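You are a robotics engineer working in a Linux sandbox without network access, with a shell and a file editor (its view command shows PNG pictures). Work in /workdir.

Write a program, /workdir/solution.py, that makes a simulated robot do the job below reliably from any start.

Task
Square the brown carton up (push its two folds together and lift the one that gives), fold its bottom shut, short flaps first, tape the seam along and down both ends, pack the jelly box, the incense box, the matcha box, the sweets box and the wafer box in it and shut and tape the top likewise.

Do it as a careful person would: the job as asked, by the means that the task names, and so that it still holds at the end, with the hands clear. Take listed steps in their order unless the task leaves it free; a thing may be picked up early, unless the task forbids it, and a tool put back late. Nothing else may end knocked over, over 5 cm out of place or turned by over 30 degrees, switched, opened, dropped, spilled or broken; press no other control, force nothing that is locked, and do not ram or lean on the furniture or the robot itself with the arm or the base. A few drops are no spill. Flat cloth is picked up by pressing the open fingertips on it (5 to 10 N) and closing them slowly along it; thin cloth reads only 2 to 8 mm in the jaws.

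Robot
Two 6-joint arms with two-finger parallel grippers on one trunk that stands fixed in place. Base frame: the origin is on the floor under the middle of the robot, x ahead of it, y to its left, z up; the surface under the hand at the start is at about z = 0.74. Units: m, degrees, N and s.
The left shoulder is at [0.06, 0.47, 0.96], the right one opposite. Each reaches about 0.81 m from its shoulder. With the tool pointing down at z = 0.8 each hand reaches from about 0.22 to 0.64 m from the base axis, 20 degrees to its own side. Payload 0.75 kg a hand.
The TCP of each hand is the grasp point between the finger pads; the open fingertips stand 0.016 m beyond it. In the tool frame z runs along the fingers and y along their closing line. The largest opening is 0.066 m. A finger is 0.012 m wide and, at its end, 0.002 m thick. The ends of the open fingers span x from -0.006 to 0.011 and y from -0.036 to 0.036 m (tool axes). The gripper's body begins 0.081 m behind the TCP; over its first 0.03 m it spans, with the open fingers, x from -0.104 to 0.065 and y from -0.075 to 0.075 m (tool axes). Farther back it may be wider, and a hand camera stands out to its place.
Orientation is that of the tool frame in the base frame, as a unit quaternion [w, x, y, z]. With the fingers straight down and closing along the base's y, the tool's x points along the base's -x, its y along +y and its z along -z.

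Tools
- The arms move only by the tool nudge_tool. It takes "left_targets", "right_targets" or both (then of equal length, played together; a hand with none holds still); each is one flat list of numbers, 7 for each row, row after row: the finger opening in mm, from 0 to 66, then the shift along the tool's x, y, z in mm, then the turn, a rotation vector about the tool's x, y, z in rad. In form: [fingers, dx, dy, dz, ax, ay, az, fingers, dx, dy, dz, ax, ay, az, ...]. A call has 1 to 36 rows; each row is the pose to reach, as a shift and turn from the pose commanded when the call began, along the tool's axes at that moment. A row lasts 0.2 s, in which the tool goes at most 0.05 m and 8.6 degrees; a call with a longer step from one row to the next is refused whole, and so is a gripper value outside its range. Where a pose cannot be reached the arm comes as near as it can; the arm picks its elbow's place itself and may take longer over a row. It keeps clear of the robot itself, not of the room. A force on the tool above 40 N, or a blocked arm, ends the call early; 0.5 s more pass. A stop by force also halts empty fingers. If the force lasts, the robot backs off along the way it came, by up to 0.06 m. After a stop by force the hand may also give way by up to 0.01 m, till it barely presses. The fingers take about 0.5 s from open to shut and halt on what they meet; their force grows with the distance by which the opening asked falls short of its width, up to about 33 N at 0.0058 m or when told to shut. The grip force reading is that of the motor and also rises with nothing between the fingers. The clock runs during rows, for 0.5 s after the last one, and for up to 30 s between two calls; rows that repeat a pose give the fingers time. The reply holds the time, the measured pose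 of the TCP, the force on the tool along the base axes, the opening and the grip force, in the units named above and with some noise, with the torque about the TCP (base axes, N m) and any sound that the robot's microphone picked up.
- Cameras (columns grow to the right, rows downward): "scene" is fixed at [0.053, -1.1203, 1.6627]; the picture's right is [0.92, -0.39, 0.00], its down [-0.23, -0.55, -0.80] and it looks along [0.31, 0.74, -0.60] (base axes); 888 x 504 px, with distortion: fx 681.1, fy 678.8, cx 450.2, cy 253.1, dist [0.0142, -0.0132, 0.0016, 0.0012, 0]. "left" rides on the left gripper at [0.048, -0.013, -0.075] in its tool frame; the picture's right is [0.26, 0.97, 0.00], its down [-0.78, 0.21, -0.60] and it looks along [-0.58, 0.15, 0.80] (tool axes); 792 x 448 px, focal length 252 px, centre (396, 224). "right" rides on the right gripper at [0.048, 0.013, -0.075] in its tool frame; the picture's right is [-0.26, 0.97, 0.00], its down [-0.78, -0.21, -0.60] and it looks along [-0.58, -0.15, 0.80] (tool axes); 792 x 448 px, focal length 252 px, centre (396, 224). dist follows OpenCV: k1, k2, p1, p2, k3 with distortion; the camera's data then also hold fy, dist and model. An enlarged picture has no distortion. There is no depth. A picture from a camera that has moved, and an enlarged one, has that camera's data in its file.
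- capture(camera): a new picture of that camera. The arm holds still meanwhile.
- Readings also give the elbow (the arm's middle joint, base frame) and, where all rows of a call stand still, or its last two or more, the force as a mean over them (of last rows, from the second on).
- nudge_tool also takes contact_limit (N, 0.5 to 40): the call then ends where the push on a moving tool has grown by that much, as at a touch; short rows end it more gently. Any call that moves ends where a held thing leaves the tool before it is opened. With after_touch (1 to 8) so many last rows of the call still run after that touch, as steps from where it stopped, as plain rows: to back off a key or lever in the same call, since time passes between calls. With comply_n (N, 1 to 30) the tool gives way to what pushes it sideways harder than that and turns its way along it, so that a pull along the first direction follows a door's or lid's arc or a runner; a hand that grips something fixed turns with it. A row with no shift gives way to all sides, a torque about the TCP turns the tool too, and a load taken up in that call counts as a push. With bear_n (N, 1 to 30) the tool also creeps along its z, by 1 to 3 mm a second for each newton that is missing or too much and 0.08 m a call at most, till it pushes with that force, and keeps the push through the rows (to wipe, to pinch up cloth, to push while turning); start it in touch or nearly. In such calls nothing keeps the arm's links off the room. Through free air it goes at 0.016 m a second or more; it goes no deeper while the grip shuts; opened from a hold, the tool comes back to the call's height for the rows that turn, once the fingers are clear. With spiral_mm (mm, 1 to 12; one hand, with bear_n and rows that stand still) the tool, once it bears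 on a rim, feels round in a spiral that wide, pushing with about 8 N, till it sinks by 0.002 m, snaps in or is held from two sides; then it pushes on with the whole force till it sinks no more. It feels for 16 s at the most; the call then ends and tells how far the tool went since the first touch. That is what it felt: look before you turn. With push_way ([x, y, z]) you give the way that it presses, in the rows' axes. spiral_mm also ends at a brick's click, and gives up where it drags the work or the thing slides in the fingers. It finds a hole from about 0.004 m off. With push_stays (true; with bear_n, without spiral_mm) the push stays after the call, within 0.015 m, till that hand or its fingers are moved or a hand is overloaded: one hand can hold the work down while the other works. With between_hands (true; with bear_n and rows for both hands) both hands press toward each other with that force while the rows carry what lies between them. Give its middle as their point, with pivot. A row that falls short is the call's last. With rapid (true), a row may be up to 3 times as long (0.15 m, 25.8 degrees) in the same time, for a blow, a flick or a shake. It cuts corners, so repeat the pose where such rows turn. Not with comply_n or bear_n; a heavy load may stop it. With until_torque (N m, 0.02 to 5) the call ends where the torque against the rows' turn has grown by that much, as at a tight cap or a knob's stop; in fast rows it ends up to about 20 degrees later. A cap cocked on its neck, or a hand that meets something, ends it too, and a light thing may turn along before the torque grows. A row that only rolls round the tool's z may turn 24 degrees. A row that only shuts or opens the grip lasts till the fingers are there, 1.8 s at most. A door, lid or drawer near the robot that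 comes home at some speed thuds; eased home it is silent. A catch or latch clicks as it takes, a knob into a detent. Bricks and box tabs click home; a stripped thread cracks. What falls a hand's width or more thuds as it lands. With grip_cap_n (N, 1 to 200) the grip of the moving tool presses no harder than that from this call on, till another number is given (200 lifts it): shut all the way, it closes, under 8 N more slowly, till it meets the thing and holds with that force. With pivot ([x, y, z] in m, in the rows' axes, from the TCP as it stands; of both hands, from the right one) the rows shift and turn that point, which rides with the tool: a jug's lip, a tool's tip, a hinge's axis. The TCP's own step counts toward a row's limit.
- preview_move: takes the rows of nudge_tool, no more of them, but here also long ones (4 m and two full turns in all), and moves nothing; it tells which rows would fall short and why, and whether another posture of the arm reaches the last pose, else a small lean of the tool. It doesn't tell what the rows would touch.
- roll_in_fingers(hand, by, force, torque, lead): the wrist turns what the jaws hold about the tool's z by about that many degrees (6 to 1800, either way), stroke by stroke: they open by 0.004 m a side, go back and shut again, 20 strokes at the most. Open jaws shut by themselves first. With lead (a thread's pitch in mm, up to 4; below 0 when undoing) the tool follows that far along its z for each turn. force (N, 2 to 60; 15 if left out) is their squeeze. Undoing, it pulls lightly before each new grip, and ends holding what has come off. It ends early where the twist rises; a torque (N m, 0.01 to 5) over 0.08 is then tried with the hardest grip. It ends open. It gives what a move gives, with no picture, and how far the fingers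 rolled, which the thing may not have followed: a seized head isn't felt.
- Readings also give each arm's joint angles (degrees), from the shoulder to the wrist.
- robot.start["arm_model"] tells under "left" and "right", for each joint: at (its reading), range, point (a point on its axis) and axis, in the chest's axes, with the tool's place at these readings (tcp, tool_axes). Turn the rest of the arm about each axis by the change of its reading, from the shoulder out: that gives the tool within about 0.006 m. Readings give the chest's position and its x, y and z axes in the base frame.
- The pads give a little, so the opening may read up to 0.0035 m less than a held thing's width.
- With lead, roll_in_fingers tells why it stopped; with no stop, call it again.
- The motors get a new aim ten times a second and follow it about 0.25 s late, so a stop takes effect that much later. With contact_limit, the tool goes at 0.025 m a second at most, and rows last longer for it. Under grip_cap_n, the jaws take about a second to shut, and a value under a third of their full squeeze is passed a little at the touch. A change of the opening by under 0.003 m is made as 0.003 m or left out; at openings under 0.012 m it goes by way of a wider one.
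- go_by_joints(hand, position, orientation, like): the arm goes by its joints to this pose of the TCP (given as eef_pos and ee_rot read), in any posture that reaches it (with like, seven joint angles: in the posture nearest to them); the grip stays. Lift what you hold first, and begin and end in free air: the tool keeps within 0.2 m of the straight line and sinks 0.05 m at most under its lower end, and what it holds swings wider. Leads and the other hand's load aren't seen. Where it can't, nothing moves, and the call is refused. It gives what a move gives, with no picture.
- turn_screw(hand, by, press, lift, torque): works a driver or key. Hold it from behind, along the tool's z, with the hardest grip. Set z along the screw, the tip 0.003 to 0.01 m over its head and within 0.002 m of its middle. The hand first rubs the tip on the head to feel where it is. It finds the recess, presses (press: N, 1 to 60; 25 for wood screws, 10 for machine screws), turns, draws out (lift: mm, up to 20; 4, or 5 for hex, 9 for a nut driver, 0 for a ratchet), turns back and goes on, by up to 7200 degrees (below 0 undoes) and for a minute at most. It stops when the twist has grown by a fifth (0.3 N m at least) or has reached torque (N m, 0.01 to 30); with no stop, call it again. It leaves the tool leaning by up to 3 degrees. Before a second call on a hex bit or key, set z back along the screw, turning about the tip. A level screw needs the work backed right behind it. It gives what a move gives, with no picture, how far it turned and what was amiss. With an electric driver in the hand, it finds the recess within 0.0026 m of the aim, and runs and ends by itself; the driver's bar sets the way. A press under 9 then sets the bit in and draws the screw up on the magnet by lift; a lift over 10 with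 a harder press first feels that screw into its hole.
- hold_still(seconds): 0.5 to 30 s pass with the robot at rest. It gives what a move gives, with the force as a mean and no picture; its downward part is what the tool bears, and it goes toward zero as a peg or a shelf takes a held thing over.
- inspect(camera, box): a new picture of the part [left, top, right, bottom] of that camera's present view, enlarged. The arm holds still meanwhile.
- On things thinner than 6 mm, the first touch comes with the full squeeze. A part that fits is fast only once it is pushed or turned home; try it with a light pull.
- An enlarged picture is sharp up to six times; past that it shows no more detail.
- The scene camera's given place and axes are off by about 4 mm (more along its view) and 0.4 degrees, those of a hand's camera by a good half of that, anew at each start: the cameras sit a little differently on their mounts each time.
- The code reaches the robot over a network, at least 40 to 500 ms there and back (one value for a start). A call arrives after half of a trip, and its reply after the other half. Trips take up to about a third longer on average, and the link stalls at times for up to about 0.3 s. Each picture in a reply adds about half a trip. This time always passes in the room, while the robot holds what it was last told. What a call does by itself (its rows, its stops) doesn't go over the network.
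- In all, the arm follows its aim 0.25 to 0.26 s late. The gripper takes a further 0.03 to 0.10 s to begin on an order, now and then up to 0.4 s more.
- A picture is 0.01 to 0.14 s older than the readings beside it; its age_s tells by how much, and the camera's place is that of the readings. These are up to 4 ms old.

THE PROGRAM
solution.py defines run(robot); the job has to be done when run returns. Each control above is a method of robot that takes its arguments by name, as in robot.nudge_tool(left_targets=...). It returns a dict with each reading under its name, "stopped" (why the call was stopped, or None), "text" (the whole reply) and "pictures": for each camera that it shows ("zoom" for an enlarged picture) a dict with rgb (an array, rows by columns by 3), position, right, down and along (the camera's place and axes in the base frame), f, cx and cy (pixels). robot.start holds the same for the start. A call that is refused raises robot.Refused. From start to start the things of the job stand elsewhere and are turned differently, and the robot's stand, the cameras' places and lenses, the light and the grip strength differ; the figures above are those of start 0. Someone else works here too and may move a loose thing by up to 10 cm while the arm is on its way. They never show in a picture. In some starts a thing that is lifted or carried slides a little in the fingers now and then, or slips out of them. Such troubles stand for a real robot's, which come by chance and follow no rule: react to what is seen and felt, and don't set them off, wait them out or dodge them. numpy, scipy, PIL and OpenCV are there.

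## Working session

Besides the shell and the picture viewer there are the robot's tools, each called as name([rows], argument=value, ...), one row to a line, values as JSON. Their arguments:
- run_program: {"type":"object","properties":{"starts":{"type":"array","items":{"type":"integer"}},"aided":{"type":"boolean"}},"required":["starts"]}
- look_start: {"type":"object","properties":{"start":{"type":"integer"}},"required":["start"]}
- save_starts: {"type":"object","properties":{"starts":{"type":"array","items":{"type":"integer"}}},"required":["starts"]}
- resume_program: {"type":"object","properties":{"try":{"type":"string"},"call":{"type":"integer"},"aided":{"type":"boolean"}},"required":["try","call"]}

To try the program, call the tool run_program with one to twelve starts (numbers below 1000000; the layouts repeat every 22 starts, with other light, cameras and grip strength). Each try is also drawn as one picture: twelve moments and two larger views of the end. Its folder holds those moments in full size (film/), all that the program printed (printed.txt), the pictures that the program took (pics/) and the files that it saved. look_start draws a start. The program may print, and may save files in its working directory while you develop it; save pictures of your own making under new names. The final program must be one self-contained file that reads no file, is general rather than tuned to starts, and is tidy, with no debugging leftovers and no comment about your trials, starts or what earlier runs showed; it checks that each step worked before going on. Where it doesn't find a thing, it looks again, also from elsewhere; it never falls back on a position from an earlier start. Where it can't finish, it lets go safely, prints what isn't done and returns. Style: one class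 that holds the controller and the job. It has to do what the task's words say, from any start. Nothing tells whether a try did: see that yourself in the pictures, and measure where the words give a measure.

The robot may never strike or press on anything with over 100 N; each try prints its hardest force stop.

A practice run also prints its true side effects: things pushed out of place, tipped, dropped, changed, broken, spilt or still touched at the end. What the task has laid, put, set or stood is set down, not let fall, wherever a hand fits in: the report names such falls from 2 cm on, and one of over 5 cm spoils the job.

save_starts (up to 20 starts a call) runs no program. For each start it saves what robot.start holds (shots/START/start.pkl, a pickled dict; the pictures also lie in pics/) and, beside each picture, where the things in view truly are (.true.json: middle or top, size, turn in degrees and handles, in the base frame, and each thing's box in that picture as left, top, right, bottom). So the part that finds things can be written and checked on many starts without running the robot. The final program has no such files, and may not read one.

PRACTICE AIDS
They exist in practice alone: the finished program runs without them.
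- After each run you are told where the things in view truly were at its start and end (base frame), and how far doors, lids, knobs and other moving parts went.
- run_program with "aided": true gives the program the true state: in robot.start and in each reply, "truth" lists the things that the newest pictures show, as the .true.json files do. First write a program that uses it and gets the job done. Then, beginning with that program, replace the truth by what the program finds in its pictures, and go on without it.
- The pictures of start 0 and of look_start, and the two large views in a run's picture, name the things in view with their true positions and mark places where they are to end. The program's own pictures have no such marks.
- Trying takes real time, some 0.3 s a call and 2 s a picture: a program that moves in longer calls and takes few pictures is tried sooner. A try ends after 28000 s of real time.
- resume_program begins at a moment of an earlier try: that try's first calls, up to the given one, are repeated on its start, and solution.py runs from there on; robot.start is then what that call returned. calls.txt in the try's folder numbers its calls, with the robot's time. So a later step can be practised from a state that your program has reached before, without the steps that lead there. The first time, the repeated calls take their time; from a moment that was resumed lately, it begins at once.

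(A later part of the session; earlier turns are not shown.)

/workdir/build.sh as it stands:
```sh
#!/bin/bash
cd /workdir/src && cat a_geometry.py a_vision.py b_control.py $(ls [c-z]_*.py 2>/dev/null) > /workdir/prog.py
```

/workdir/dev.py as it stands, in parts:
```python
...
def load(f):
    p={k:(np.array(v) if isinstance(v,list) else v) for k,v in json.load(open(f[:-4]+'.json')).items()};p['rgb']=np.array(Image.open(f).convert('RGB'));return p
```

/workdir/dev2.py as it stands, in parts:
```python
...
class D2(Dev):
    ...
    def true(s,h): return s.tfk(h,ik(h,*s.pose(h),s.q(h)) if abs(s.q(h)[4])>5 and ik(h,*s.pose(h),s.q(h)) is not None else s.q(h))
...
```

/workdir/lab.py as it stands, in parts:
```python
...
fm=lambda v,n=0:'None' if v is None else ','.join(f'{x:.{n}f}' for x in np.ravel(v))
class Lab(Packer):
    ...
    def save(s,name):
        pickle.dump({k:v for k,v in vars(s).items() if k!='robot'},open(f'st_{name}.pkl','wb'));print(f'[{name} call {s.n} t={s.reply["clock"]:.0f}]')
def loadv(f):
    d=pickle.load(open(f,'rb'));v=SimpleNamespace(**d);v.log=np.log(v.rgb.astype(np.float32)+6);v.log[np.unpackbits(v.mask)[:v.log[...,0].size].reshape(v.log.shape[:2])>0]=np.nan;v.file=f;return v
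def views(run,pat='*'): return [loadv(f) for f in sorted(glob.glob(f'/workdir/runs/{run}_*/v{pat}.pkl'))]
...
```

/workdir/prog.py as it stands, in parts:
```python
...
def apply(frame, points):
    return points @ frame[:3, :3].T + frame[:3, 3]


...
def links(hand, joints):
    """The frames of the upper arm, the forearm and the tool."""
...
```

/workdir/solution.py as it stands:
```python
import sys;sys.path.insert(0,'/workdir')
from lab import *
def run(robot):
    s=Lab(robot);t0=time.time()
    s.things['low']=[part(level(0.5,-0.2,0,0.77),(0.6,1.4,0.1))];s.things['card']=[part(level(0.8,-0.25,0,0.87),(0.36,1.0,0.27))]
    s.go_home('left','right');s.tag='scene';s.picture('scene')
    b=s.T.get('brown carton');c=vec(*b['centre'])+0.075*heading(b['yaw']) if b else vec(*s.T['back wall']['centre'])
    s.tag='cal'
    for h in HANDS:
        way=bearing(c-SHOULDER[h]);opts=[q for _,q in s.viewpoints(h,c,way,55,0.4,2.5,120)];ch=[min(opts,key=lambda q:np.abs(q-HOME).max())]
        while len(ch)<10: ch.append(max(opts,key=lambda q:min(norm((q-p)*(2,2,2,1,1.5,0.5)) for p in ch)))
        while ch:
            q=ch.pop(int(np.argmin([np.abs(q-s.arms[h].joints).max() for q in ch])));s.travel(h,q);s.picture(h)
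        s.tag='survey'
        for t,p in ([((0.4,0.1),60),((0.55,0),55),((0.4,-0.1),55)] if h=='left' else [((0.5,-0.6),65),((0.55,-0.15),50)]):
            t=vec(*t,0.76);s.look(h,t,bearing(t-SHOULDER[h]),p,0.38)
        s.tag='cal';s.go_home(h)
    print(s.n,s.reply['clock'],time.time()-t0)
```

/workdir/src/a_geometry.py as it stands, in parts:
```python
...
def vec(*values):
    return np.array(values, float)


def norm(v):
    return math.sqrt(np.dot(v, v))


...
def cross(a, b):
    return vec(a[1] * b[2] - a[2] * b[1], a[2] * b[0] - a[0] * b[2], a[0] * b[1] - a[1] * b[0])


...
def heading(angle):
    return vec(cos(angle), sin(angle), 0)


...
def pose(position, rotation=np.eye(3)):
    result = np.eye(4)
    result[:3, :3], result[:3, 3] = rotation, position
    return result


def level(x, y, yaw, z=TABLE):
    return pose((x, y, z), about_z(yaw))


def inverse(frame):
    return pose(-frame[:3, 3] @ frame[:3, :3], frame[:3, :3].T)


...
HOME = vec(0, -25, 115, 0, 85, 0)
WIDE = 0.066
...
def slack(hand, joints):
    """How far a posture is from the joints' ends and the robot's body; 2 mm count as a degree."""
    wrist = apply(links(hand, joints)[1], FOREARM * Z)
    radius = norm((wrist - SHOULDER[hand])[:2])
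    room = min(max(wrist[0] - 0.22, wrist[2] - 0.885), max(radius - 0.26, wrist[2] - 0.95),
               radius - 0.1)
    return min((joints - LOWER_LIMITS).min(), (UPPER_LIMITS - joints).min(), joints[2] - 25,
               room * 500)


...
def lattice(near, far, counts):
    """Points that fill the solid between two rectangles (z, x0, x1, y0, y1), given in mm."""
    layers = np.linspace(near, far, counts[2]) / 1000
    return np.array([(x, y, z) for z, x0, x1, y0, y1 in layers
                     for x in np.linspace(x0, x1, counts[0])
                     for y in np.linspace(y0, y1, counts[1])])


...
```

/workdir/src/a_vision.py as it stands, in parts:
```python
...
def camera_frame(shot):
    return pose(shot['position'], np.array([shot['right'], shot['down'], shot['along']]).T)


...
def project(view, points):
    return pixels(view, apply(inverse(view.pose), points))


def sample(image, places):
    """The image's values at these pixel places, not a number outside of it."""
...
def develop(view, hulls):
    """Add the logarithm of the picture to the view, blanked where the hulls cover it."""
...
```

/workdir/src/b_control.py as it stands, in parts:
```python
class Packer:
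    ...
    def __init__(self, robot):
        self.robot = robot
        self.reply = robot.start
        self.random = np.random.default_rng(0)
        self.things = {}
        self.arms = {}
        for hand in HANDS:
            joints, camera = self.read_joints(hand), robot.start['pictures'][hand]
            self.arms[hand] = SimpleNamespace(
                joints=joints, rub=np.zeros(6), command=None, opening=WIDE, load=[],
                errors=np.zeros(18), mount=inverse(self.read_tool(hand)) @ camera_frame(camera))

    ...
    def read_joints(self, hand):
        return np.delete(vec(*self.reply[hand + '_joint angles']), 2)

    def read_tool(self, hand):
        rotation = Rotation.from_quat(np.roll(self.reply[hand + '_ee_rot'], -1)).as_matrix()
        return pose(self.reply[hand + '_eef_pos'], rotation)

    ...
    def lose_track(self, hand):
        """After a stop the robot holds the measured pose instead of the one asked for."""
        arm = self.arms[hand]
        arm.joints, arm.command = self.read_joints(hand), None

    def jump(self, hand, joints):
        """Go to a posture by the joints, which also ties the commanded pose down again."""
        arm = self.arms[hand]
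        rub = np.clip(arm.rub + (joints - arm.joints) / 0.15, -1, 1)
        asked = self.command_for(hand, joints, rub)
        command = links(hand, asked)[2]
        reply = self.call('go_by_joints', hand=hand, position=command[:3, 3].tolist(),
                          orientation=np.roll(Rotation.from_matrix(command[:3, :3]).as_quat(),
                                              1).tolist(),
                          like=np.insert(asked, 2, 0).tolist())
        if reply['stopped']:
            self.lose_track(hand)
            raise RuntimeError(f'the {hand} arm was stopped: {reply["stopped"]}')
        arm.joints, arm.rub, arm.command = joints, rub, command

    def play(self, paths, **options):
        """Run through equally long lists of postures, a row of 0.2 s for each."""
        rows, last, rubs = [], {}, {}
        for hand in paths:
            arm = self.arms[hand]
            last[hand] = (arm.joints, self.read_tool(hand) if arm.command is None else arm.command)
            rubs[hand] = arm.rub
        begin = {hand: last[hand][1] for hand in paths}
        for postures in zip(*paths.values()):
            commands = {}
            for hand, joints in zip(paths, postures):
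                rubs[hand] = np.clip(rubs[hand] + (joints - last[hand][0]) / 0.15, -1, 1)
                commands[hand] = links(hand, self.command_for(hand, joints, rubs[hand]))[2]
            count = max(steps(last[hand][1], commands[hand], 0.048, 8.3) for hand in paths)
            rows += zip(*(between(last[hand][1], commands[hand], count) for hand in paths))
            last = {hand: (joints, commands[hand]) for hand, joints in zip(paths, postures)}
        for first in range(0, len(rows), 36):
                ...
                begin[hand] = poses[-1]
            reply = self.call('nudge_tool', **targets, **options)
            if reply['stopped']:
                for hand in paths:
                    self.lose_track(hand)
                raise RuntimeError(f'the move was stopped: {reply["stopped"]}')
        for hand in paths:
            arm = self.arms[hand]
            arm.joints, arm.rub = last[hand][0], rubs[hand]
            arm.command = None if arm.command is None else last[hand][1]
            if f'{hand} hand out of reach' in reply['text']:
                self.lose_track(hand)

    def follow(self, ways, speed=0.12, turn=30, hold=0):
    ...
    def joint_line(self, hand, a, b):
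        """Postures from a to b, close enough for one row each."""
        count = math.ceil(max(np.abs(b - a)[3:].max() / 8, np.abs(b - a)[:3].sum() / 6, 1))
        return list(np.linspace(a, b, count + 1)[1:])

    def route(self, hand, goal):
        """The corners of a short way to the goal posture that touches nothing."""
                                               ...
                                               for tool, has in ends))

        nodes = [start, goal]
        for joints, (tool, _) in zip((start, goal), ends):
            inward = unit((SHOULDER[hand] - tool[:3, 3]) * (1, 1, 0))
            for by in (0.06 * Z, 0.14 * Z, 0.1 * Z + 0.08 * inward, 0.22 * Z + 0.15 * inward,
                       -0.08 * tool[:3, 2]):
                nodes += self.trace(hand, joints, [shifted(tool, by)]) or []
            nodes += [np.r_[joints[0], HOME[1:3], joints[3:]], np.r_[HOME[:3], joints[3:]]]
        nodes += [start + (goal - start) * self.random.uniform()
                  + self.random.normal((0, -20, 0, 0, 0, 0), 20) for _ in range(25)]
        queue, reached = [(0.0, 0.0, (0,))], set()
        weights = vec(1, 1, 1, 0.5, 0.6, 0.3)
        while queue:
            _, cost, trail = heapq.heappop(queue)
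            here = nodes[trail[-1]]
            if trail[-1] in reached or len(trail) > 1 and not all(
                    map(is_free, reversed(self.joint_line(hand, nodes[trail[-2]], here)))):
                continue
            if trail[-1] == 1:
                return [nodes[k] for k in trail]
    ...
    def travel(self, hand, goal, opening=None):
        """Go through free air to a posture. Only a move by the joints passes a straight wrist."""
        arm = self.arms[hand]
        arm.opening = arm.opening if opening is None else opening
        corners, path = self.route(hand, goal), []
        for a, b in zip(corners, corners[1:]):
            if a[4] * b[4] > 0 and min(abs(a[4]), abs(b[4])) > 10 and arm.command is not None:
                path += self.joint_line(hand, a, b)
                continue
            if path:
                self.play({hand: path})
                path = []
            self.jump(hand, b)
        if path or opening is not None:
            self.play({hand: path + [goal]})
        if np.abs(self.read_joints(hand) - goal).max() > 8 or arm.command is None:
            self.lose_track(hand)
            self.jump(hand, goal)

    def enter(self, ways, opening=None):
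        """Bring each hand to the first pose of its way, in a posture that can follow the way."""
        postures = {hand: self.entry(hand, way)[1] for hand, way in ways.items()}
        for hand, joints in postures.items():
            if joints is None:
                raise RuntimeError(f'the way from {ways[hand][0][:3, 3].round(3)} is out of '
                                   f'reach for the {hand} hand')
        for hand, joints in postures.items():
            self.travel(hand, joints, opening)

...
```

run_program(starts=[0,2,7,10,13,21], aided=true)

```text
start 0: the program ran to its end; ended at 155 s after 60 calls; force stops 0; side effects: none; picture: runs/065_start0/film.png
truly, at the start (base frame, m): brown carton middle [0.373, -0.259, 0.742], turned -17.0 degrees; jelly box middle [0.39, 0.201, 0.756], turned -97.0 degrees; brown carton inside top [0.36, -0.301, 0.818], turned -17.0 degrees; incense box middle [0.49, 0.07, 0.754], turned -10.0 degrees; matcha box middle [0.4, -0.028, 0.759], turned 94.0 degrees; sweets box middle [0.314, 0.076, 0.756], turned -152.0 degrees; wafer box middle [0.543, 0.2, 0.758], turned -148.0 degrees; brown carton front bottom flap middle [0.347, -0.344, 0.742], turned to 0.0 degrees (shut 90.0, open 0.0); brown carton left bottom flap middle [0.315, -0.33, 0.748], turned to 0.0 degrees (shut 90.0, open 0.0); brown carton back bottom flap middle [0.491, -0.386, 0.751], turned to 0.0 degrees (shut 90.0, open 0.0); brown carton left wall middle [0.339, -0.249, 0.748], turned to 2.0 degrees (shut 90.0, open 0.0); brown carton back wall middle [0.516, -0.301, 0.751], turned to 178.0 degrees (shut 90.0, open 0.0); brown carton right bottom flap middle [0.526, -0.393, 0.744], turned to -0.0 degrees (shut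 90.0, open 0.0); red tape gun middle [0.445, -0.561, 0.769], turned 0.0 degrees; brown carton left top flap middle [0.363, -0.167, 0.748], turned to 0.0 degrees (shut 90.0, open 0.0); brown carton front top flap middle [0.398, -0.173, 0.742], turned to 0.0 degrees (shut 90.0, open 0.0)
truly, at the end (base frame, m): brown carton middle [0.373, -0.259, 0.742], turned -17.0 degrees; jelly box middle [0.39, 0.201, 0.756], turned -97.0 degrees; brown carton inside top [0.36, -0.301, 0.818], turned -17.0 degrees; incense box middle [0.49, 0.07, 0.754], turned -10.0 degrees; matcha box middle [0.4, -0.028, 0.759], turned 94.0 degrees; sweets box middle [0.314, 0.076, 0.756], turned -152.0 degrees; wafer box middle [0.543, 0.2, 0.758], turned -148.0 degrees; brown carton left bottom flap middle [0.315, -0.33, 0.748], turned to 0.0 degrees (shut 90.0, open 0.0); brown carton front bottom flap middle [0.347, -0.344, 0.742], turned to 0.0 degrees (shut 90.0, open 0.0); red tape gun middle [0.445, -0.561, 0.769], turned 0.0 degrees; brown carton back bottom flap middle [0.491, -0.386, 0.751], turned to 0.0 degrees (shut 90.0, open 0.0); brown carton left wall middle [0.339, -0.249, 0.748], turned to 2.0 degrees (shut 90.0, open 0.0); brown carton right bottom flap middle [0.526, -0.393, 0.744], turned to -0.0 degrees (shut 90.0, open 0.0); brown carton back wall middle [0.516, -0.301, 0.751], turned to 178.0 degrees (shut 90.0, open 0.0); brown carton left top flap middle [0.363, -0.167, 0.748], turned to 0.0 degrees (shut 90.0, open 0.0); brown carton front top flap middle [0.398, -0.173, 0.742], turned to 0.0 degrees (shut 90.0, open 0.0)
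truly, parts that move: brown carton front bottom flap turns from 90 (shut) to 0 (open) degrees: 0 at the start, 0 to 0 on the way, 0 at the end; brown carton left bottom flap turns from 90 (shut) to 0 (open) degrees: 0 at the start, 0 to 0 on the way, 0 at the end; brown carton back bottom flap turns from 90 (shut) to 0 (open) degrees: 0 at the start, 0 to 0 on the way, 0 at the end; brown carton left wall turns from 90 (shut) to 0 (open) degrees: 2 at the start, 2 to 2 on the way, 2 at the end; brown carton back wall turns from 90 (shut) to 0 (open) degrees: 178 at the start, 178 to 178 on the way, 178 at the end; brown carton right bottom flap turns from 90 (shut) to 0 (open) degrees: -0 at the start, -0 to -0 on the way, -0 at the end; brown carton left top flap turns from 90 (shut) to 0 (open) degrees: 0 at the start, 0 to 0 on the way, 0 at the end; brown carton front top flap turns from 90 (shut) to 0 (open) degrees: 0 at the start, 0 to 0 on the way, 0 at the end
60 155.3 94.6141426563263

start 2: the program crashed; ended at 62 s after 31 calls; force stops 0; side effects: none; picture: runs/065_start2/film.png
truly, at the start (base frame, m): brown carton middle [0.406, -0.371, 0.742], turned -95.0 degrees; jelly box middle [0.28, -0.028, 0.756], turned -134.0 degrees; brown carton inside top [0.361, -0.367, 0.818], turned -95.0 degrees; incense box middle [0.587, -0.158, 0.754], turned -89.0 degrees; matcha box middle [0.398, -0.061, 0.759], turned 103.0 degrees; sweets box middle [0.378, 0.094, 0.756], turned 37.0 degrees; wafer box middle [0.319, -0.172, 0.758], turned -79.0 degrees; brown carton front bottom flap middle [0.317, -0.363, 0.742], turned to 0.0 degrees (shut 90.0, open 0.0); brown carton left bottom flap middle [0.324, -0.329, 0.748], turned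 to 0.0 degrees (shut 90.0, open 0.0); brown carton left wall middle [0.408, -0.336, 0.748], turned to 2.0 degrees (shut 90.0, open 0.0); brown carton back bottom flap middle [0.305, -0.513, 0.751], turned to 0.0 degrees (shut 90.0, open 0.0); brown carton back wall middle [0.394, -0.52, 0.751], turned to 178.0 degrees (shut 90.0, open 0.0); brown carton right bottom flap middle [0.306, -0.548, 0.744], turned to -0.0 degrees (shut 90.0, open 0.0); brown carton right wall middle [0.391, -0.555, 0.744], turned to 2.0 degrees (shut 90.0, open 0.0); brown carton front top flap middle [0.494, -0.378, 0.742], turned to 0.0 degrees (shut 90.0, open 0.0); brown carton left top flap middle [0.493, -0.342, 0.748], turned to 0.0 degrees (shut 90.0, open 0.0)
truly, at the end (base frame, m): brown carton middle [0.406, -0.371, 0.742], turned -95.0 degrees; jelly box middle [0.28, -0.028, 0.756], turned -134.0 degrees; brown carton inside top [0.361, -0.367, 0.818], turned -95.0 degrees; incense box middle [0.587, -0.158, 0.754], turned -89.0 degrees; matcha box middle [0.398, -0.061, 0.759], turned 103.0 degrees; sweets box middle [0.378, 0.094, 0.756], turned 37.0 degrees; wafer box middle [0.319, -0.172, 0.758], turned -79.0 degrees; brown carton back bottom flap middle [0.305, -0.513, 0.751], turned to 0.0 degrees (shut 90.0, open 0.0); brown carton right bottom flap middle [0.306, -0.548, 0.744], turned to -0.0 degrees (shut 90.0, open 0.0); brown carton back wall middle [0.394, -0.52, 0.751], turned to 178.0 degrees (shut 90.0, open 0.0); brown carton front bottom flap middle [0.317, -0.363, 0.742], turned to 0.0 degrees (shut 90.0, open 0.0); brown carton right wall middle [0.391, -0.555, 0.744], turned to 2.0 degrees (shut 90.0, open 0.0); brown carton left bottom flap middle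 [0.324, -0.329, 0.748], turned to 0.0 degrees (shut 90.0, open 0.0); brown carton left wall middle [0.408, -0.336, 0.748], turned to 2.0 degrees (shut 90.0, open 0.0); brown carton back top flap middle [0.482, -0.527, 0.751], turned to 0.0 degrees (shut 90.0, open 0.0); brown carton right top flap middle [0.476, -0.562, 0.744], turned to -0.0 degrees (shut 90.0, open 0.0)
truly, parts that move: brown carton front bottom flap turns from 90 (shut) to 0 (open) degrees: 0 at the start, 0 to 0 on the way, 0 at the end; brown carton left bottom flap turns from 90 (shut) to 0 (open) degrees: 0 at the start, 0 to 0 on the way, 0 at the end; brown carton left wall turns from 90 (shut) to 0 (open) degrees: 2 at the start, 2 to 2 on the way, 2 at the end; brown carton back bottom flap turns from 90 (shut) to 0 (open) degrees: 0 at the start, 0 to 0 on the way, 0 at the end; brown carton back wall turns from 90 (shut) to 0 (open) degrees: 178 at the start, 178 to 178 on the way, 178 at the end; brown carton right bottom flap turns from 90 (shut) to 0 (open) degrees: -0 at the start, -0 to -0 on the way, -0 at the end; brown carton right wall turns from 90 (shut) to 0 (open) degrees: 2 at the start, 2 to 2 on the way, 2 at the end; brown carton front top flap turns from 90 (shut) to 0 (open) degrees: 0 at the start, 0 to 0 on the way, 0 at the end
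Traceback (most recent call last):
  File "/workdir/prog.py", line 414, in call
    reply = getattr(self.robot, control)(**arguments)
Refused: it found no way there; nothing moved

The above exception was the direct cause of the following exception:

Traceback (most recent call last):
  File "solution.py", line 17, in run
    s.tag='cal';s.go_home(h)
                ~~~~~~~~~^^^
  File "/workdir/prog.py", line 612, in go_home
    self.travel(hand, HOME)
    ~~~~~~~~~~~^^^^^^^^^^^^
  File "/workdir/prog.py", line 592, in travel
    self.jump(hand, b)
    ~~~~~~~~~^^^^^^^^^
  File "/workdir/prog.py", line 440, in jump
    reply = self.call('go_by_joints', hand=hand, position=command[:3, 3].tolist(),
  File "/workdir/lab.py", line 20, in call
    s.n+=1;r=super().call(control,**a);s.note(r);return r
             ~~~~~~~~~~~~^^^^^^^^^^^^^
  File "/workdir/prog.py", line 416, in call
    raise RuntimeError(f'{control} was refused: {refusal}') from refusal
RuntimeError: go_by_joints was refused: it found no way there; nothing moved

start 7: the program crashed; ended at 93 s after 45 calls; force stops 0; side effects: none; picture: runs/065_start7/film.png
truly, at the start (base frame, m): brown carton middle [0.448, -0.273, 0.742], turned -87.0 degrees; jelly box middle [0.257, -0.044, 0.756], turned -90.0 degrees; brown carton inside top [0.404, -0.275, 0.818], turned -87.0 degrees; incense box middle [0.347, -0.028, 0.754], turned -35.0 degrees; matcha box middle [0.596, -0.064, 0.759], turned -1.0 degrees; sweets box middle [0.427, 0.126, 0.756], turned 114.0 degrees; wafer box middle [0.563, 0.106, 0.758], turned 0.0 degrees; brown carton back bottom flap middle [0.367, -0.427, 0.751], turned to 0.0 degrees (shut 90.0, open 0.0); brown carton back wall middle [0.456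, -0.422, 0.751], turned to 178.0 degrees (shut 90.0, open 0.0); brown carton right bottom flap middle [0.373, -0.462, 0.744], turned to -0.0 degrees (shut 90.0, open 0.0); brown carton front bottom flap middle [0.36, -0.277, 0.742], turned to 0.0 degrees (shut 90.0, open 0.0); brown carton left bottom flap middle [0.362, -0.242, 0.748], turned to 0.0 degrees (shut 90.0, open 0.0); brown carton right wall middle [0.458, -0.458, 0.744], turned to 2.0 degrees (shut 90.0, open 0.0); brown carton left wall middle [0.446, -0.237, 0.748], turned to 2.0 degrees (shut 90.0, open 0.0); brown carton back top flap middle [0.544, -0.418, 0.751], turned to 0.0 degrees (shut 90.0, open 0.0); brown carton right top flap middle [0.542, -0.453, 0.744], turned to -0.0 degrees (shut 90.0, open 0.0)
truly, at the end (base frame, m): brown carton middle [0.448, -0.273, 0.742], turned -87.0 degrees; jelly box middle [0.257, -0.044, 0.756], turned -90.0 degrees; brown carton inside top [0.404, -0.275, 0.818], turned -87.0 degrees; incense box middle [0.347, -0.028, 0.754], turned -35.0 degrees; matcha box middle [0.596, -0.064, 0.759], turned -1.0 degrees; sweets box middle [0.427, 0.126, 0.756], turned 114.0 degrees; wafer box middle [0.563, 0.106, 0.758], turned 0.0 degrees; brown carton front bottom flap middle [0.36, -0.277, 0.742], turned to 0.0 degrees (shut 90.0, open 0.0); brown carton back bottom flap middle [0.367, -0.427, 0.751], turned to 0.0 degrees (shut 90.0, open 0.0); brown carton left bottom flap middle [0.362, -0.242, 0.748], turned to 0.0 degrees (shut 90.0, open 0.0); brown carton right bottom flap middle [0.373, -0.462, 0.744], turned to -0.0 degrees (shut 90.0, open 0.0); brown carton left wall middle [0.446, -0.237, 0.748], turned to 2.0 degrees (shut 90.0, open 0.0);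 brown carton back wall middle [0.456, -0.422, 0.751], turned to 178.0 degrees (shut 90.0, open 0.0); brown carton right wall middle [0.458, -0.458, 0.744], turned to 2.0 degrees (shut 90.0, open 0.0)
truly, parts that move: brown carton back bottom flap turns from 90 (shut) to 0 (open) degrees: 0 at the start, 0 to 0 on the way, 0 at the end; brown carton back wall turns from 90 (shut) to 0 (open) degrees: 178 at the start, 178 to 178 on the way, 178 at the end; brown carton right bottom flap turns from 90 (shut) to 0 (open) degrees: -0 at the start, -0 to -0 on the way, -0 at the end; brown carton front bottom flap turns from 90 (shut) to 0 (open) degrees: 0 at the start, 0 to 0 on the way, 0 at the end; brown carton left bottom flap turns from 90 (shut) to 0 (open) degrees: 0 at the start, 0 to 0 on the way, 0 at the end; brown carton right wall turns from 90 (shut) to 0 (open) degrees: 2 at the start, 2 to 2 on the way, 2 at the end; brown carton left wall turns from 90 (shut) to 0 (open) degrees: 2 at the start, 2 to 2 on the way, 2 at the end; brown carton back top flap turns from 90 (shut) to 0 (open) degrees: 0 at the start, 0 to 0 on the way, 0 at the end
   !44 right hand out of reach, approached as far as the arm can: row 1 (row 1: the arm would meet the robot's body; short by 0.006 m and 5.0 degrees)
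Traceback (most recent call last):
  File "/workdir/prog.py", line 414, in call
    reply = getattr(self.robot, control)(**arguments)
Refused: it found no way there; nothing moved

The above exception was the direct cause of the following exception:

Traceback (most recent call last):
  File "solution.py", line 13, in run
    q=ch.pop(int(np.argmin([np.abs(q-s.arms[h].joints).max() for q in ch])));s.travel(h,q);s.picture(h)
                                                                             ~~~~~~~~^^^^^
  File "/workdir/prog.py", line 597, in travel
    self.jump(hand, goal)
    ~~~~~~~~~^^^^^^^^^^^^
  File "/workdir/prog.py", line 440, in jump
    reply = self.call('go_by_joints', hand=hand, position=command[:3, 3].tolist(),
  File "/workdir/lab.py", line 20, in call
    s.n+=1;r=super().call(control,**a);s.note(r);return r
             ~~~~~~~~~~~~^^^^^^^^^^^^^
  File "/workdir/prog.py", line 416, in call
    raise RuntimeError(f'{control} was refused: {refusal}') from refusal
RuntimeError: go_by_joints was refused: it found no way there; nothing moved

start 10: the program crashed; ended at 93 s after 45 calls; force stops 0; side effects: none; picture: runs/065_start10/film.png
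truly, at the start (base frame, m): brown carton middle [0.498, -0.151, 0.742], turned -97.0 degrees; jelly box middle [0.378, 0.129, 0.756], turned 178.0 degrees; brown carton inside top [0.454, -0.146, 0.818], turned -97.0 degrees; incense box middle [0.54, 0.037, 0.754], turned -116.0 degrees; matcha box middle [0.683, 0.134, 0.759], turned -73.0 degrees; sweets box middle [0.648, 0.246, 0.756], turned 43.0 degrees; wafer box middle [0.554, 0.133, 0.758], turned 178.0 degrees; brown carton front bottom flap middle [0.41, -0.141, 0.742], turned to 0.0 degrees (shut 90.0, open 0.0); brown carton left bottom flap middle [0.418, -0.106, 0.748], turned to 0.0 degrees (shut 90.0, open 0.0); brown carton back bottom flap middle [0.392, -0.29, 0.751], turned to 0.0 degrees (shut 90.0, open 0.0); brown carton left wall middle [0.503, -0.117, 0.748], turned to 2.0 degrees (shut 90.0, open 0.0); brown carton back wall middle [0.481, -0.3, 0.751], turned to 178.0 degrees (shut 90.0, open 0.0); brown carton left top flap middle [0.587, -0.127, 0.748], turned to 0.0 degrees (shut 90.0, open 0.0); brown carton front top flap middle [0.587, -0.162, 0.742], turned to 0.0 degrees (shut 90.0, open 0.0); brown carton back top flap middle [0.569, -0.311, 0.751], turned to 0.0 degrees (shut 90.0, open 0.0)
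truly, at the end (base frame, m): brown carton middle [0.498, -0.151, 0.742], turned -97.0 degrees; jelly box middle [0.378, 0.129, 0.756], turned 178.0 degrees; brown carton inside top [0.454, -0.146, 0.818], turned -97.0 degrees; incense box middle [0.54, 0.037, 0.754], turned -116.0 degrees; matcha box middle [0.683, 0.134, 0.759], turned -73.0 degrees; sweets box middle [0.648, 0.246, 0.756], turned 43.0 degrees; wafer box middle [0.554, 0.133, 0.758], turned 178.0 degrees; brown carton back bottom flap middle [0.392, -0.29, 0.751], turned to 0.0 degrees (shut 90.0, open 0.0); brown carton right bottom flap middle [0.392, -0.325, 0.744], turned to -0.0 degrees (shut 90.0, open 0.0); brown carton front bottom flap middle [0.41, -0.141, 0.742], turned to 0.0 degrees (shut 90.0, open 0.0); brown carton left bottom flap middle [0.418, -0.106, 0.748], turned to 0.0 degrees (shut 90.0, open 0.0); brown carton back wall middle [0.481, -0.3, 0.751], turned to 178.0 degrees (shut 90.0, open 0.0); brown carton left wall middle [0.503, -0.117, 0.748], turned to 2.0 degrees (shut 90.0, open 0.0)
truly, parts that move: brown carton front bottom flap turns from 90 (shut) to 0 (open) degrees: 0 at the start, 0 to 0 on the way, 0 at the end; brown carton left bottom flap turns from 90 (shut) to 0 (open) degrees: 0 at the start, 0 to 0 on the way, 0 at the end; brown carton back bottom flap turns from 90 (shut) to 0 (open) degrees: 0 at the start, 0 to 0 on the way, 0 at the end; brown carton left wall turns from 90 (shut) to 0 (open) degrees: 2 at the start, 2 to 2 on the way, 2 at the end; brown carton back wall turns from 90 (shut) to 0 (open) degrees: 178 at the start, 178 to 178 on the way, 178 at the end; brown carton left top flap turns from 90 (shut) to 0 (open) degrees: 0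 at the start, 0 to 0 on the way, 0 at the end; brown carton front top flap turns from 90 (shut) to 0 (open) degrees: 0 at the start, 0 to 0 on the way, 0 at the end; brown carton back top flap turns from 90 (shut) to 0 (open) degrees: 0 at the start, 0 to 0 on the way, 0 at the end
   !44 right hand out of reach, approached as far as the arm can: row 2 (row 2: the arm would meet the robot's body; short by 0.007 m and 8.0 degrees)
Traceback (most recent call last):
  File "/workdir/prog.py", line 414, in call
    reply = getattr(self.robot, control)(**arguments)
Refused: it found no way there; nothing moved

The above exception was the direct cause of the following exception:

Traceback (most recent call last):
  File "solution.py", line 13, in run
    q=ch.pop(int(np.argmin([np.abs(q-s.arms[h].joints).max() for q in ch])));s.travel(h,q);s.picture(h)
                                                                             ~~~~~~~~^^^^^
  File "/workdir/prog.py", line 597, in travel
    self.jump(hand, goal)
    ~~~~~~~~~^^^^^^^^^^^^
  File "/workdir/prog.py", line 440, in jump
    reply = self.call('go_by_joints', hand=hand, position=command[:3, 3].tolist(),
  File "/workdir/lab.py", line 20, in call
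    s.n+=1;r=super().call(control,**a);s.note(r);return r
             ~~~~~~~~~~~~^^^^^^^^^^^^^
  File "/workdir/prog.py", line 416, in call
    raise RuntimeError(f'{control} was refused: {refusal}') from refusal
RuntimeError: go_by_joints was refused: it found no way there; nothing moved

start 13: the program crashed; ended at 98 s after 43 calls; force stops 0; side effects: none; picture: runs/065_start13/film.png
truly, at the start (base frame, m): brown carton middle [0.449, -0.159, 0.742], turned -80.0 degrees; jelly box middle [0.337, 0.113, 0.756], turned 77.0 degrees; brown carton inside top [0.405, -0.167, 0.818], turned -80.0 degrees; incense box middle [0.508, 0.117, 0.754], turned 34.0 degrees; matcha box middle [0.62, -0.046, 0.759], turned -27.0 degrees; sweets box middle [0.473, 0.242, 0.756], turned 141.0 degrees; wafer box middle [0.676, 0.133, 0.758], turned -119.0 degrees; brown carton left bottom flap middle [0.359, -0.139, 0.748], turned to 0.0 degrees (shut 90.0, open 0.0); brown carton front bottom flap middle [0.361, -0.174, 0.742], turned to 0.0 degrees (shut 90.0, open 0.0); brown carton left wall middle [0.443, -0.125, 0.748], turned to 2.0 degrees (shut 90.0, open 0.0); brown carton left top flap middle [0.527, -0.11, 0.748], turned to 0.0 degrees (shut 90.0, open 0.0); brown carton back bottom flap middle [0.386, -0.322, 0.751], turned to 0.0 degrees (shut 90.0, open 0.0); brown carton front top flap middle [0.536, -0.144, 0.742], turned to 0.0 degrees (shut 90.0, open 0.0); brown carton back wall middle [0.474, -0.307, 0.751], turned to 178.0 degrees (shut 90.0, open 0.0); brown carton right bottom flap middle [0.396, -0.356, 0.744], turned to -0.0 degrees (shut 90.0, open 0.0); brown carton right wall middle [0.48, -0.342, 0.744], turned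 to 2.0 degrees (shut 90.0, open 0.0)
truly, at the end (base frame, m): brown carton middle [0.449, -0.159, 0.742], turned -80.0 degrees; jelly box middle [0.337, 0.113, 0.756], turned 77.0 degrees; brown carton inside top [0.405, -0.167, 0.818], turned -80.0 degrees; incense box middle [0.508, 0.117, 0.754], turned 34.0 degrees; matcha box middle [0.62, -0.046, 0.759], turned -27.0 degrees; sweets box middle [0.473, 0.242, 0.756], turned 141.0 degrees; wafer box middle [0.676, 0.133, 0.758], turned -119.0 degrees; brown carton right bottom flap middle [0.396, -0.356, 0.744], turned to -0.0 degrees (shut 90.0, open 0.0); brown carton back bottom flap middle [0.386, -0.322, 0.751], turned to 0.0 degrees (shut 90.0, open 0.0); brown carton right wall middle [0.48, -0.342, 0.744], turned to 2.0 degrees (shut 90.0, open 0.0); brown carton back wall middle [0.474, -0.307, 0.751], turned to 178.0 degrees (shut 90.0, open 0.0); brown carton front bottom flap middle [0.361, -0.174, 0.742], turned to 0.0 degrees (shut 90.0, open 0.0); brown carton left bottom flap middle [0.359, -0.139, 0.748], turned to 0.0 degrees (shut 90.0, open 0.0); brown carton right top flap middle [0.563, -0.328, 0.744], turned to -0.0 degrees (shut 90.0, open 0.0); brown carton back top flap middle [0.561, -0.292, 0.751], turned to 0.0 degrees (shut 90.0, open 0.0); brown carton left wall middle [0.443, -0.125, 0.748], turned to 2.0 degrees (shut 90.0, open 0.0)
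truly, parts that move: brown carton left bottom flap turns from 90 (shut) to 0 (open) degrees: 0 at the start, 0 to 0 on the way, 0 at the end; brown carton front bottom flap turns from 90 (shut) to 0 (open) degrees: 0 at the start, 0 to 0 on the way, 0 at the end; brown carton left wall turns from 90 (shut) to 0 (open) degrees: 2 at the start, 2 to 2 on the way, 2 at the end; brown carton left top flap turns from 90 (shut) to 0 (open) degrees: 0 at the start, 0 to 0 on the way, 0 at the end; brown carton back bottom flap turns from 90 (shut) to 0 (open) degrees: 0 at the start, 0 to 0 on the way, 0 at the end; brown carton front top flap turns from 90 (shut) to 0 (open) degrees: 0 at the start, 0 to 0 on the way, 0 at the end; brown carton back wall turns from 90 (shut) to 0 (open) degrees: 178 at the start, 178 to 178 on the way, 178 at the end; brown carton right bottom flap turns from 90 (shut) to 0 (open) degrees: -0 at the start, -0 to -0 on the way, -0 at the end
Traceback (most recent call last):
  File "/workdir/prog.py", line 414, in call
    reply = getattr(self.robot, control)(**arguments)
Refused: it found no way there; nothing moved

The above exception was the direct cause of the following exception:

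Traceback (most recent call last):
  File "solution.py", line 13, in run
    q=ch.pop(int(np.argmin([np.abs(q-s.arms[h].joints).max() for q in ch])));s.travel(h,q);s.picture(h)
                                                                             ~~~~~~~~^^^^^
  File "/workdir/prog.py", line 592, in travel
    self.jump(hand, b)
    ~~~~~~~~~^^^^^^^^^
  File "/workdir/prog.py", line 440, in jump
    reply = self.call('go_by_joints', hand=hand, position=command[:3, 3].tolist(),
  File "/workdir/lab.py", line 20, in call
    s.n+=1;r=super().call(control,**a);s.note(r);return r
             ~~~~~~~~~~~~^^^^^^^^^^^^^
  File "/workdir/prog.py", line 416, in call
    raise RuntimeError(f'{control} was refused: {refusal}') from refusal
RuntimeError: go_by_joints was refused: it found no way there; nothing moved

start 21: the program ran to its end; ended at 164 s after 62 calls; force stops 0; side effects: none; picture: runs/065_start21/film.png
truly, at the start (base frame, m): brown carton middle [0.441, -0.224, 0.742], turned -60.0 degrees; jelly box middle [0.389, 0.048, 0.756], turned 77.0 degrees; brown carton inside top [0.402, -0.247, 0.818], turned -60.0 degrees; incense box middle [0.494, 0.033, 0.754], turned -37.0 degrees; matcha box middle [0.399, 0.214, 0.759], turned 65.0 degrees; sweets box middle [0.599, 0.142, 0.756], turned -47.0 degrees; wafer box middle [0.591, -0.085, 0.758], turned 105.0 degrees; brown carton back wall middle [0.515, -0.355, 0.751], turned to 178.0 degrees (shut 90.0, open 0.0); brown carton left wall middle [0.423, -0.194, 0.748], turned to 2.0 degrees (shut 90.0, open 0.0); brown carton back bottom flap middle [0.438, -0.399, 0.751], turned to 0.0 degrees (shut 90.0, open 0.0); brown carton front bottom flap middle [0.364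, -0.269, 0.742], turned to 0.0 degrees (shut 90.0, open 0.0); brown carton left bottom flap middle [0.35, -0.236, 0.748], turned to 0.0 degrees (shut 90.0, open 0.0); brown carton back top flap middle [0.592, -0.311, 0.751], turned to 0.0 degrees (shut 90.0, open 0.0); brown carton front top flap middle [0.518, -0.18, 0.742], turned to 0.0 degrees (shut 90.0, open 0.0); brown carton left top flap middle [0.497, -0.152, 0.748], turned to 0.0 degrees (shut 90.0, open 0.0); leaflet middle [0.759, -0.154, 0.873], turned -88.0 degrees
truly, at the end (base frame, m): brown carton middle [0.441, -0.224, 0.742], turned -60.0 degrees; jelly box middle [0.389, 0.048, 0.756], turned 77.0 degrees; brown carton inside top [0.402, -0.247, 0.818], turned -60.0 degrees; incense box middle [0.494, 0.033, 0.754], turned -37.0 degrees; matcha box middle [0.399, 0.214, 0.759], turned 65.0 degrees; sweets box middle [0.599, 0.142, 0.756], turned -47.0 degrees; wafer box middle [0.591, -0.085, 0.758], turned 105.0 degrees; brown carton back bottom flap middle [0.438, -0.399, 0.751], turned to 0.0 degrees (shut 90.0, open 0.0); red tape gun middle [0.505, -0.573, 0.769], turned 12.0 degrees; brown carton front bottom flap middle [0.364, -0.269, 0.742], turned to 0.0 degrees (shut 90.0, open 0.0); brown carton back wall middle [0.515, -0.355, 0.751], turned to 178.0 degrees (shut 90.0, open 0.0); brown carton left bottom flap middle [0.35, -0.236, 0.748], turned to 0.0 degrees (shut 90.0, open 0.0); brown carton left wall middle [0.423, -0.194, 0.748], turned to 2.0 degrees (shut 90.0, open 0.0); brown carton back top flap middle [0.592, -0.311, 0.751], turned to 0.0 degrees (shut 90.0, open 0.0)
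truly, parts that move: brown carton back wall turns from 90 (shut) to 0 (open) degrees: 178 at the start, 178 to 178 on the way, 178 at the end; brown carton left wall turns from 90 (shut) to 0 (open) degrees: 2 at the start, 2 to 2 on the way, 2 at the end; brown carton back bottom flap turns from 90 (shut) to 0 (open) degrees: 0 at the start, 0 to 0 on the way, 0 at the end; brown carton front bottom flap turns from 90 (shut) to 0 (open) degrees: 0 at the start, 0 to 0 on the way, 0 at the end; brown carton left bottom flap turns from 90 (shut) to 0 (open) degrees: 0 at the start, 0 to 0 on the way, 0 at the end; brown carton back top flap turns from 90 (shut) to 0 (open) degrees: 0 at the start, 0 to 0 on the way, 0 at the end; brown carton front top flap turns from 90 (shut) to 0 (open) degrees: 0 at the start, 0 to 0 on the way, 0 at the end; brown carton left top flap turns from 90 (shut) to 0 (open) degrees: 0 at the start, 0 to 0 on the way, 0 at the end
62 164.0 99.72410225868225
```

```bash
ls /workdir/runs | tail -7
```

```text
064_start8
065_start0
065_start10
065_start13
065_start2
065_start21
065_start7
```

```bash
cd /workdir
tail -4 runs/065_start2/calls.txt | cut -c1-330; tail -4 runs/065_start7/calls.txt | cut -c1-330; tail -3 runs/065_start13/calls.txt | cut -c1-330; python3 -c "
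from lab import *
for r in ('065_start2','065_start7','065_start10','065_start13'):
    v=loadv(sorted(glob.glob(f'runs/{r}/v*.pkl'))[-1]);u,f,T=links(v.name,v.joints);print(r,v.call,v.name,fm(v.joints),fm(T[:3,3],2),fm(apply(f,0.3*Z),2))
"
```

```text
27 58.4 s nudge_tool
28 58.8 s capture
29 60.9 s nudge_tool
30 61.2 s capture
41 84.2 s nudge_tool
42 84.3 s capture
43 92.2 s nudge_tool
44 93.0 s nudge_tool
40 93.7 s capture
41 97.1 s go_by_joints
42 97.3 s capture
065_start2 30 left 65,1,104,167,-37,-1 0.29,0.05,1.03 0.21,0.15,1.18
065_start7 42 right 29,8,73,168,-98,73 0.43,-0.31,1.10 0.41,-0.28,1.30
065_start10 42 right 90,-46,154,-51,62,132 0.20,-0.30,0.99 0.06,-0.36,1.12
065_start13 42 right -38,-46,151,-126,-73,-86 0.27,-0.43,1.01 0.15,-0.54,1.13
```

```bash
cd /workdir/src && python3 - <<'EOF'
import re
s=open('b_control.py').read()
s=s.replace("""                joints=joints, rub=np.zeros(6), command=None, opening=WIDE, load=[],
                errors=np.zeros(18), mount=inverse(self.read_tool(hand)) @ camera_frame(camera))""",
"""                joints=joints, rub=np.zeros(6), command=self.read_tool(hand), exact=False,
                opening=WIDE, load=[], errors=np.zeros(18),
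                mount=inverse(self.read_tool(hand)) @ camera_frame(camera))""")
s=s.replace("arm.joints, arm.command = self.read_joints(hand), None","arm.joints, arm.command, arm.exact = self.read_joints(hand), self.read_tool(hand), False")
s=s.replace("arm.joints, arm.rub, arm.command = joints, rub, command","arm.joints, arm.rub, arm.command, arm.exact = joints, rub, command, True")
s=s.replace("""        rows, last, rubs = [], {}, {}
        for hand in paths:
            arm = self.arms[hand]
            last[hand] = (arm.joints, self.read_tool(hand) if arm.command is None else arm.command)
            rubs[hand] = arm.rub
        begin = {hand: last[hand][1] for hand in paths}
""","""        last = {hand: (self.arms[hand].joints, self.arms[hand].command) for hand in paths}
        rubs = {hand: self.arms[hand].rub for hand in paths}
        begin, rows = {hand: last[hand][1] for hand in paths}, []
""")
s=s.replace("""            arm.joints, arm.rub = last[hand][0], rubs[hand]
            arm.command = None if arm.command is None else last[hand][1]
            if f'{hand} hand out of reach' in reply['text']:
                self.lose_track(hand)
""","""            (arm.joints, arm.command), arm.rub = last[hand], rubs[hand]
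""")
s=s.replace("""            if reply['stopped']:
                for hand in paths:
                    self.lose_track(hand)
                raise RuntimeError(f'the move was stopped: {reply["stopped"]}')
""","""            if reply['stopped'] or 'out of reach' in reply['text']:
                for hand in paths:
                    self.lose_track(hand)
                raise RuntimeError(f'a move was cut short: {reply["stopped"] or "out of reach"}')
""")
a=s.index("        corners, path = self.route(hand, goal), []");b=s.index("    def enter(")
s=s[:a]+"""        corners, path, straight = self.route(hand, goal), [], abs(arm.joints[4]) < 9
        for a, b in zip(corners, corners[1:]):
            for joints in self.joint_line(hand, a, b):
                if abs(joints[4]) < 9 and path:
                    self.play({hand: path})
                    path = []
                if abs(joints[4]) < 9:
                    straight = True
                elif straight:
                    self.jump(hand, joints)
                    straight = False
                else:
                    path.append(joints)
        if path or opening is not None and not straight:
            self.play({hand: path + [goal]})
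        if straight or not arm.exact or np.abs(self.read_joints(hand) - goal).max() > 8:
            self.jump(hand, goal)

"""+s[b:]
s=s.replace("""            nodes += [np.r_[joints[0], HOME[1:3], joints[3:]], np.r_[HOME[:3], joints[3:]]]
        nodes += [start + (goal - start) * self.random.uniform()
                  + self.random.normal((0, -20, 0, 0, 0, 0), 20) for _ in range(25)]
""","""            nodes += [np.r_[joints[0], HOME[1:3], joints[3:]], np.r_[HOME[:3], joints[3:]]]
        nodes += [start + (goal - start) * self.random.uniform()
                  + self.random.normal((0, -20, 0, 0, 0, 0), 20) for _ in range(25)]
        nodes[2:] = [joints for joints in nodes[2:] if abs(joints[4]) > 12]
""")
open('b_control.py','w').write(s)
s=open('a_geometry.py').read()
s=s.replace("radius - 0.1)","radius - 0.15)").replace("joints[2] - 25,\n               room * 500)","joints[2] - 25,\n               150 - joints[2], room * 500)")
open('a_geometry.py','w').write(s)
EOF
cat >> a_vision.py <<'EOF'


@functools.lru_cache(None)
def rim(size, round_):
    """Rows of a point on the rim of a face, the way out of the face there and its normal."""
    half, rows = np.divide(size, 2), []
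    if round_:
        return np.array([(heading(angle) * half + Z * half, heading(angle), Z)
                         for angle in range(0, 360, 10)])
    for a, b, c in itertools.permutations(range(3)):
        if min(size[b], size[c]) > 0.01:
            normal, out, along = np.eye(3)[[a, b, c]]
            spots = np.linspace(0.004 - half[c], half[c] - 0.004, int(size[c] / 0.008) + 1)
            rows += [((i * normal + k * out) * half + along * spot, k * out, i * normal)
                     for i in (1, -1) for k in (1, -1) for spot in spots]
    return np.array(rows)


def rims(shape):
    """The rim points of all the parts, with their ways out and their normals."""
    rows = [rim(tuple(np.round(p.size, 4)), p.round) @ p.pose[:3, :3].T for p in shape]
    points = np.concatenate([row[:, 0] + p.pose[:3, 3] for row, p in zip(rows, shape)])
    rows = np.concatenate(rows)
    return points, rows[:, 1], rows[:, 2]


def hidden(eyes, points, shape):
    """Which of the points a part of the shape hides from the eye."""
    covered = np.zeros(len(points), bool)
    for p in shape:
        back, half = inverse(p.pose), np.multiply(p.size, (0.37, 0.37, 0.5) if p.round else 0.5)
        start = apply(back, eyes)
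        ray = apply(back, points) - start + 1e-12
        a, b = (-half - start) / ray, (half - start) / ray
        near, far = np.minimum(a, b).max(1), np.maximum(a, b).min(1)
        covered |= (near < far) & (near < 1) & (far > 0)
    return covered


def seen_rims(view, shape, others):
    """The numbers of the rim points that show as an edge in the view."""
    points, outs, normals = rims(shape)
    eye = view.pose[:3, 3]
    sight = eye - points
    chosen = np.flatnonzero((sight * normals).sum(1) > 0.2 * np.linalg.norm(sight, axis=1))
    points, outs, normals = points[chosen], outs[chosen], normals[chosen]
    beyond = points + 0.002 * outs - 0.0015 * normals
    return chosen[~hidden(eye, points - 0.001 * outs + 0.0005 * normals, shape + others)
                  & ~hidden(beyond + 1e-5, beyond, shape)]


def match_edges(view, shape, others, window):
    """For the rim points in view, the first clear edge that a path out of the face crosses."""
    chosen = seen_rims(view, shape, others)
    points, outs, normals = (rows[chosen] for rows in rims(shape))
    places = project(view, points)
    along = project(view, points + 1e-3 * np.cross(normals, outs)) - places
    along /= np.linalg.norm(along, axis=1, keepdims=True) + 1e-9
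    across = along[:, ::-1] * (1, -1)
    across *= np.sign(((project(view, points + 1e-3 * outs) - places) * across).sum(1))[:, None]
    scale = view.focal[0] / norm(shape[0].pose[:3, 3] - view.pose[:3, 3])
    half = max(window * scale, 2.0) + 1
    track = np.arange(-half, half + 0.01, 0.5)
    line = places[:, None] + across[:, None] * track[:, None]
    profile = sum(sample(view.log, line + k * along[:, None]) for k in (-1.5, 0, 1.5)) / 3
    clear = np.isfinite(profile).all((1, 2))
    slope = 2 * np.linalg.norm(
        gaussian_filter1d(np.nan_to_num(profile), 1.0, axis=1, order=1, mode='nearest'), axis=2)
    before, here, after = slope[:, :-2], slope[:, 1:-1], slope[:, 2:]
    peaks = (here > before) & (here >= after) & (here > np.maximum(0.05, 0.3 * slope.max(1))[:, None])
    found = np.flatnonzero(clear & peaks.any(1))
    at = found, peaks[found].argmax(1)
    step = track[at[1] + 1] + 0.25 * (before - after)[at] / (before - 2 * here + after)[at]
    return SimpleNamespace(view=view, chosen=chosen[found], across=across[found], scale=scale,
                           places=places[found] + across[found] * step[:, None], tried=clear.sum())


def misses(match, points):
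    return ((project(match.view, points[match.chosen]) - match.places) * match.across).sum(1)


def fit(model, guess, spread, views, others=(), windows=(0.008, 0.005, 0.003, 0.002)):
    """Fit the shape model(values) to the edges in the views, from a guess with this spread.

    Gives the values, their information matrix, and how many rim points were looked at and
    what share of these lie on an edge.
    """
    guess, spread = np.array(guess, float), np.array(spread, float)
    scaled = np.zeros(len(guess))
    for window in windows:
        shape = model(guess + scaled * spread)
        matches = [match_edges(view, shape, list(others), window) for view in views]

        def residuals(trial):
            points = rims(model(guess + trial * spread))[0]
            return np.concatenate([misses(m, points) / max(window * m.scale / 5, 0.6)
                                   for m in matches] + [trial])
        solution = least_squares(residuals, scaled, loss='cauchy', max_nfev=12)
        scaled = solution.x
    tried, good = sum(m.tried for m in matches), (np.abs(solution.fun[:-len(guess)]) < 2).sum()
    return SimpleNamespace(values=guess + scaled * spread, tried=tried, share=good / max(tried, 1),
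                           information=solution.jac.T @ solution.jac / np.outer(spread, spread))
EOF
../build.sh; cd .. && cat > t.py <<'EOF'
from lab import *
from PIL import Image
import json
# chroma of table / carton in the scene pictures
for k in range(0,22,1):
    st=pickle.load(open(f'shots/{k}/start.pkl','rb'));sh=st['pictures']['scene']
    T={t['name']:t for t in json.load(open(f'shots/{k}/pics/000_scene.true.json'))['things']}
    if 'brown carton' not in T: continue
    v=SimpleNamespace(pose=camera_frame(sh),rgb=sh['rgb'],focal=vec(sh['f'],sh['fy']),centre=vec(sh['cx'],sh['cy']),dist=sh['dist']);develop(v,[])
    b=T['brown carton'];F=level(*b['centre'][:2],b['yaw'],0.75)
    P=apply(F,lattice((0,-80,230,-100,100),(0,-80,230,-100,100),(12,12,1)));c=np.nanmedian(sample(v.log,project(v,P)),0)
    P=lattice((740,300,620,-700,250),(740,300,620,-700,250),(20,40,1));L=sample(v.log,project(v,P));P=P[np.abs(apply(inverse(F),P)[:,:2]-(0.075,0)).__sub__((.2,.14)).max(1)>0];L=sample(v.log,project(v,P));L=L[L[:,0]>4.4];t=np.nanmedian(L,0)
    ch=lambda l:vec(l[0]-l[1],l[1]-l[2],l[1])
    print(k,'table',fm(ch(t),2),'carton-table',fm(ch(c)-ch(t),3))
EOF
python3 t.py
```

```text
0 table 0.16,0.34,5.09 carton-table 0.051,-0.053,-0.141
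2 table 0.21,0.40,4.95 carton-table 0.045,-0.053,-0.159
3 table 0.11,0.33,5.12 carton-table 0.050,-0.041,-0.226
4 table 0.14,0.31,5.09 carton-table 0.040,-0.034,-0.147
5 table 0.11,0.32,5.16 carton-table 0.059,-0.048,-0.254
7 table 0.16,0.37,4.95 carton-table 0.056,-0.055,-0.171
8 table 0.15,0.34,5.12 carton-table 0.039,-0.028,-0.160
9 table 0.18,0.34,5.00 carton-table 0.064,-0.034,-0.213
10 table 0.16,0.32,5.22 carton-table 0.053,-0.008,-0.276
11 table 0.20,0.38,5.01 carton-table 0.040,-0.054,-0.127
12 table 0.19,0.43,5.02 carton-table 0.078,-0.048,-0.187
13 table 0.05,0.27,5.08 carton-table 0.055,-0.037,-0.191
14 table 0.16,0.32,5.04 carton-table 0.053,-0.028,-0.191
15 table 0.14,0.32,5.08 carton-table 0.059,-0.035,-0.203
18 table 0.14,0.33,5.28 carton-table 0.035,-0.036,-0.147
20 table 0.20,0.41,5.00 carton-table 0.047,-0.052,-0.154
21 table 0.22,0.41,5.02 carton-table 0.054,-0.046,-0.190
```

```bash
cd /workdir && cat > t.py <<'EOF'
from lab import *
from PIL import Image
ims=[]
L=[loadv(f) for f in(sorted(glob.glob('runs/065_start0/v*left.pkl'))[-2],sorted(glob.glob('runs/065_start21/v*right.pkl'))[-2])]
for f in('runs/055_start8/p01_wall2.png','runs/063_start8/p01_rest.png'):
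    im=np.array(Image.open(f).convert('RGB').resize((792,448)));L.append(SimpleNamespace(rgb=im,log=np.log(im.astype(np.float32)+6)))
for v in L:
    l=cv2.GaussianBlur(v.log,(0,0),1.2);h=(l[...,0]-l[...,1])-0.9*(l[...,1]-l[...,2])
    g=cv2.applyColorMap(np.clip(np.nan_to_num((h+0.3)/0.4)*255,0,255).astype(np.uint8),cv2.COLORMAP_TURBO)[...,::-1].copy();g[np.isnan(h)]=0
    ims.append(np.hstack([v.rgb,g]))
Image.fromarray(np.vstack(ims)).resize((1400,1584)).save('v/a.png')
EOF
python3 t.py
```

```text
(no output)
```

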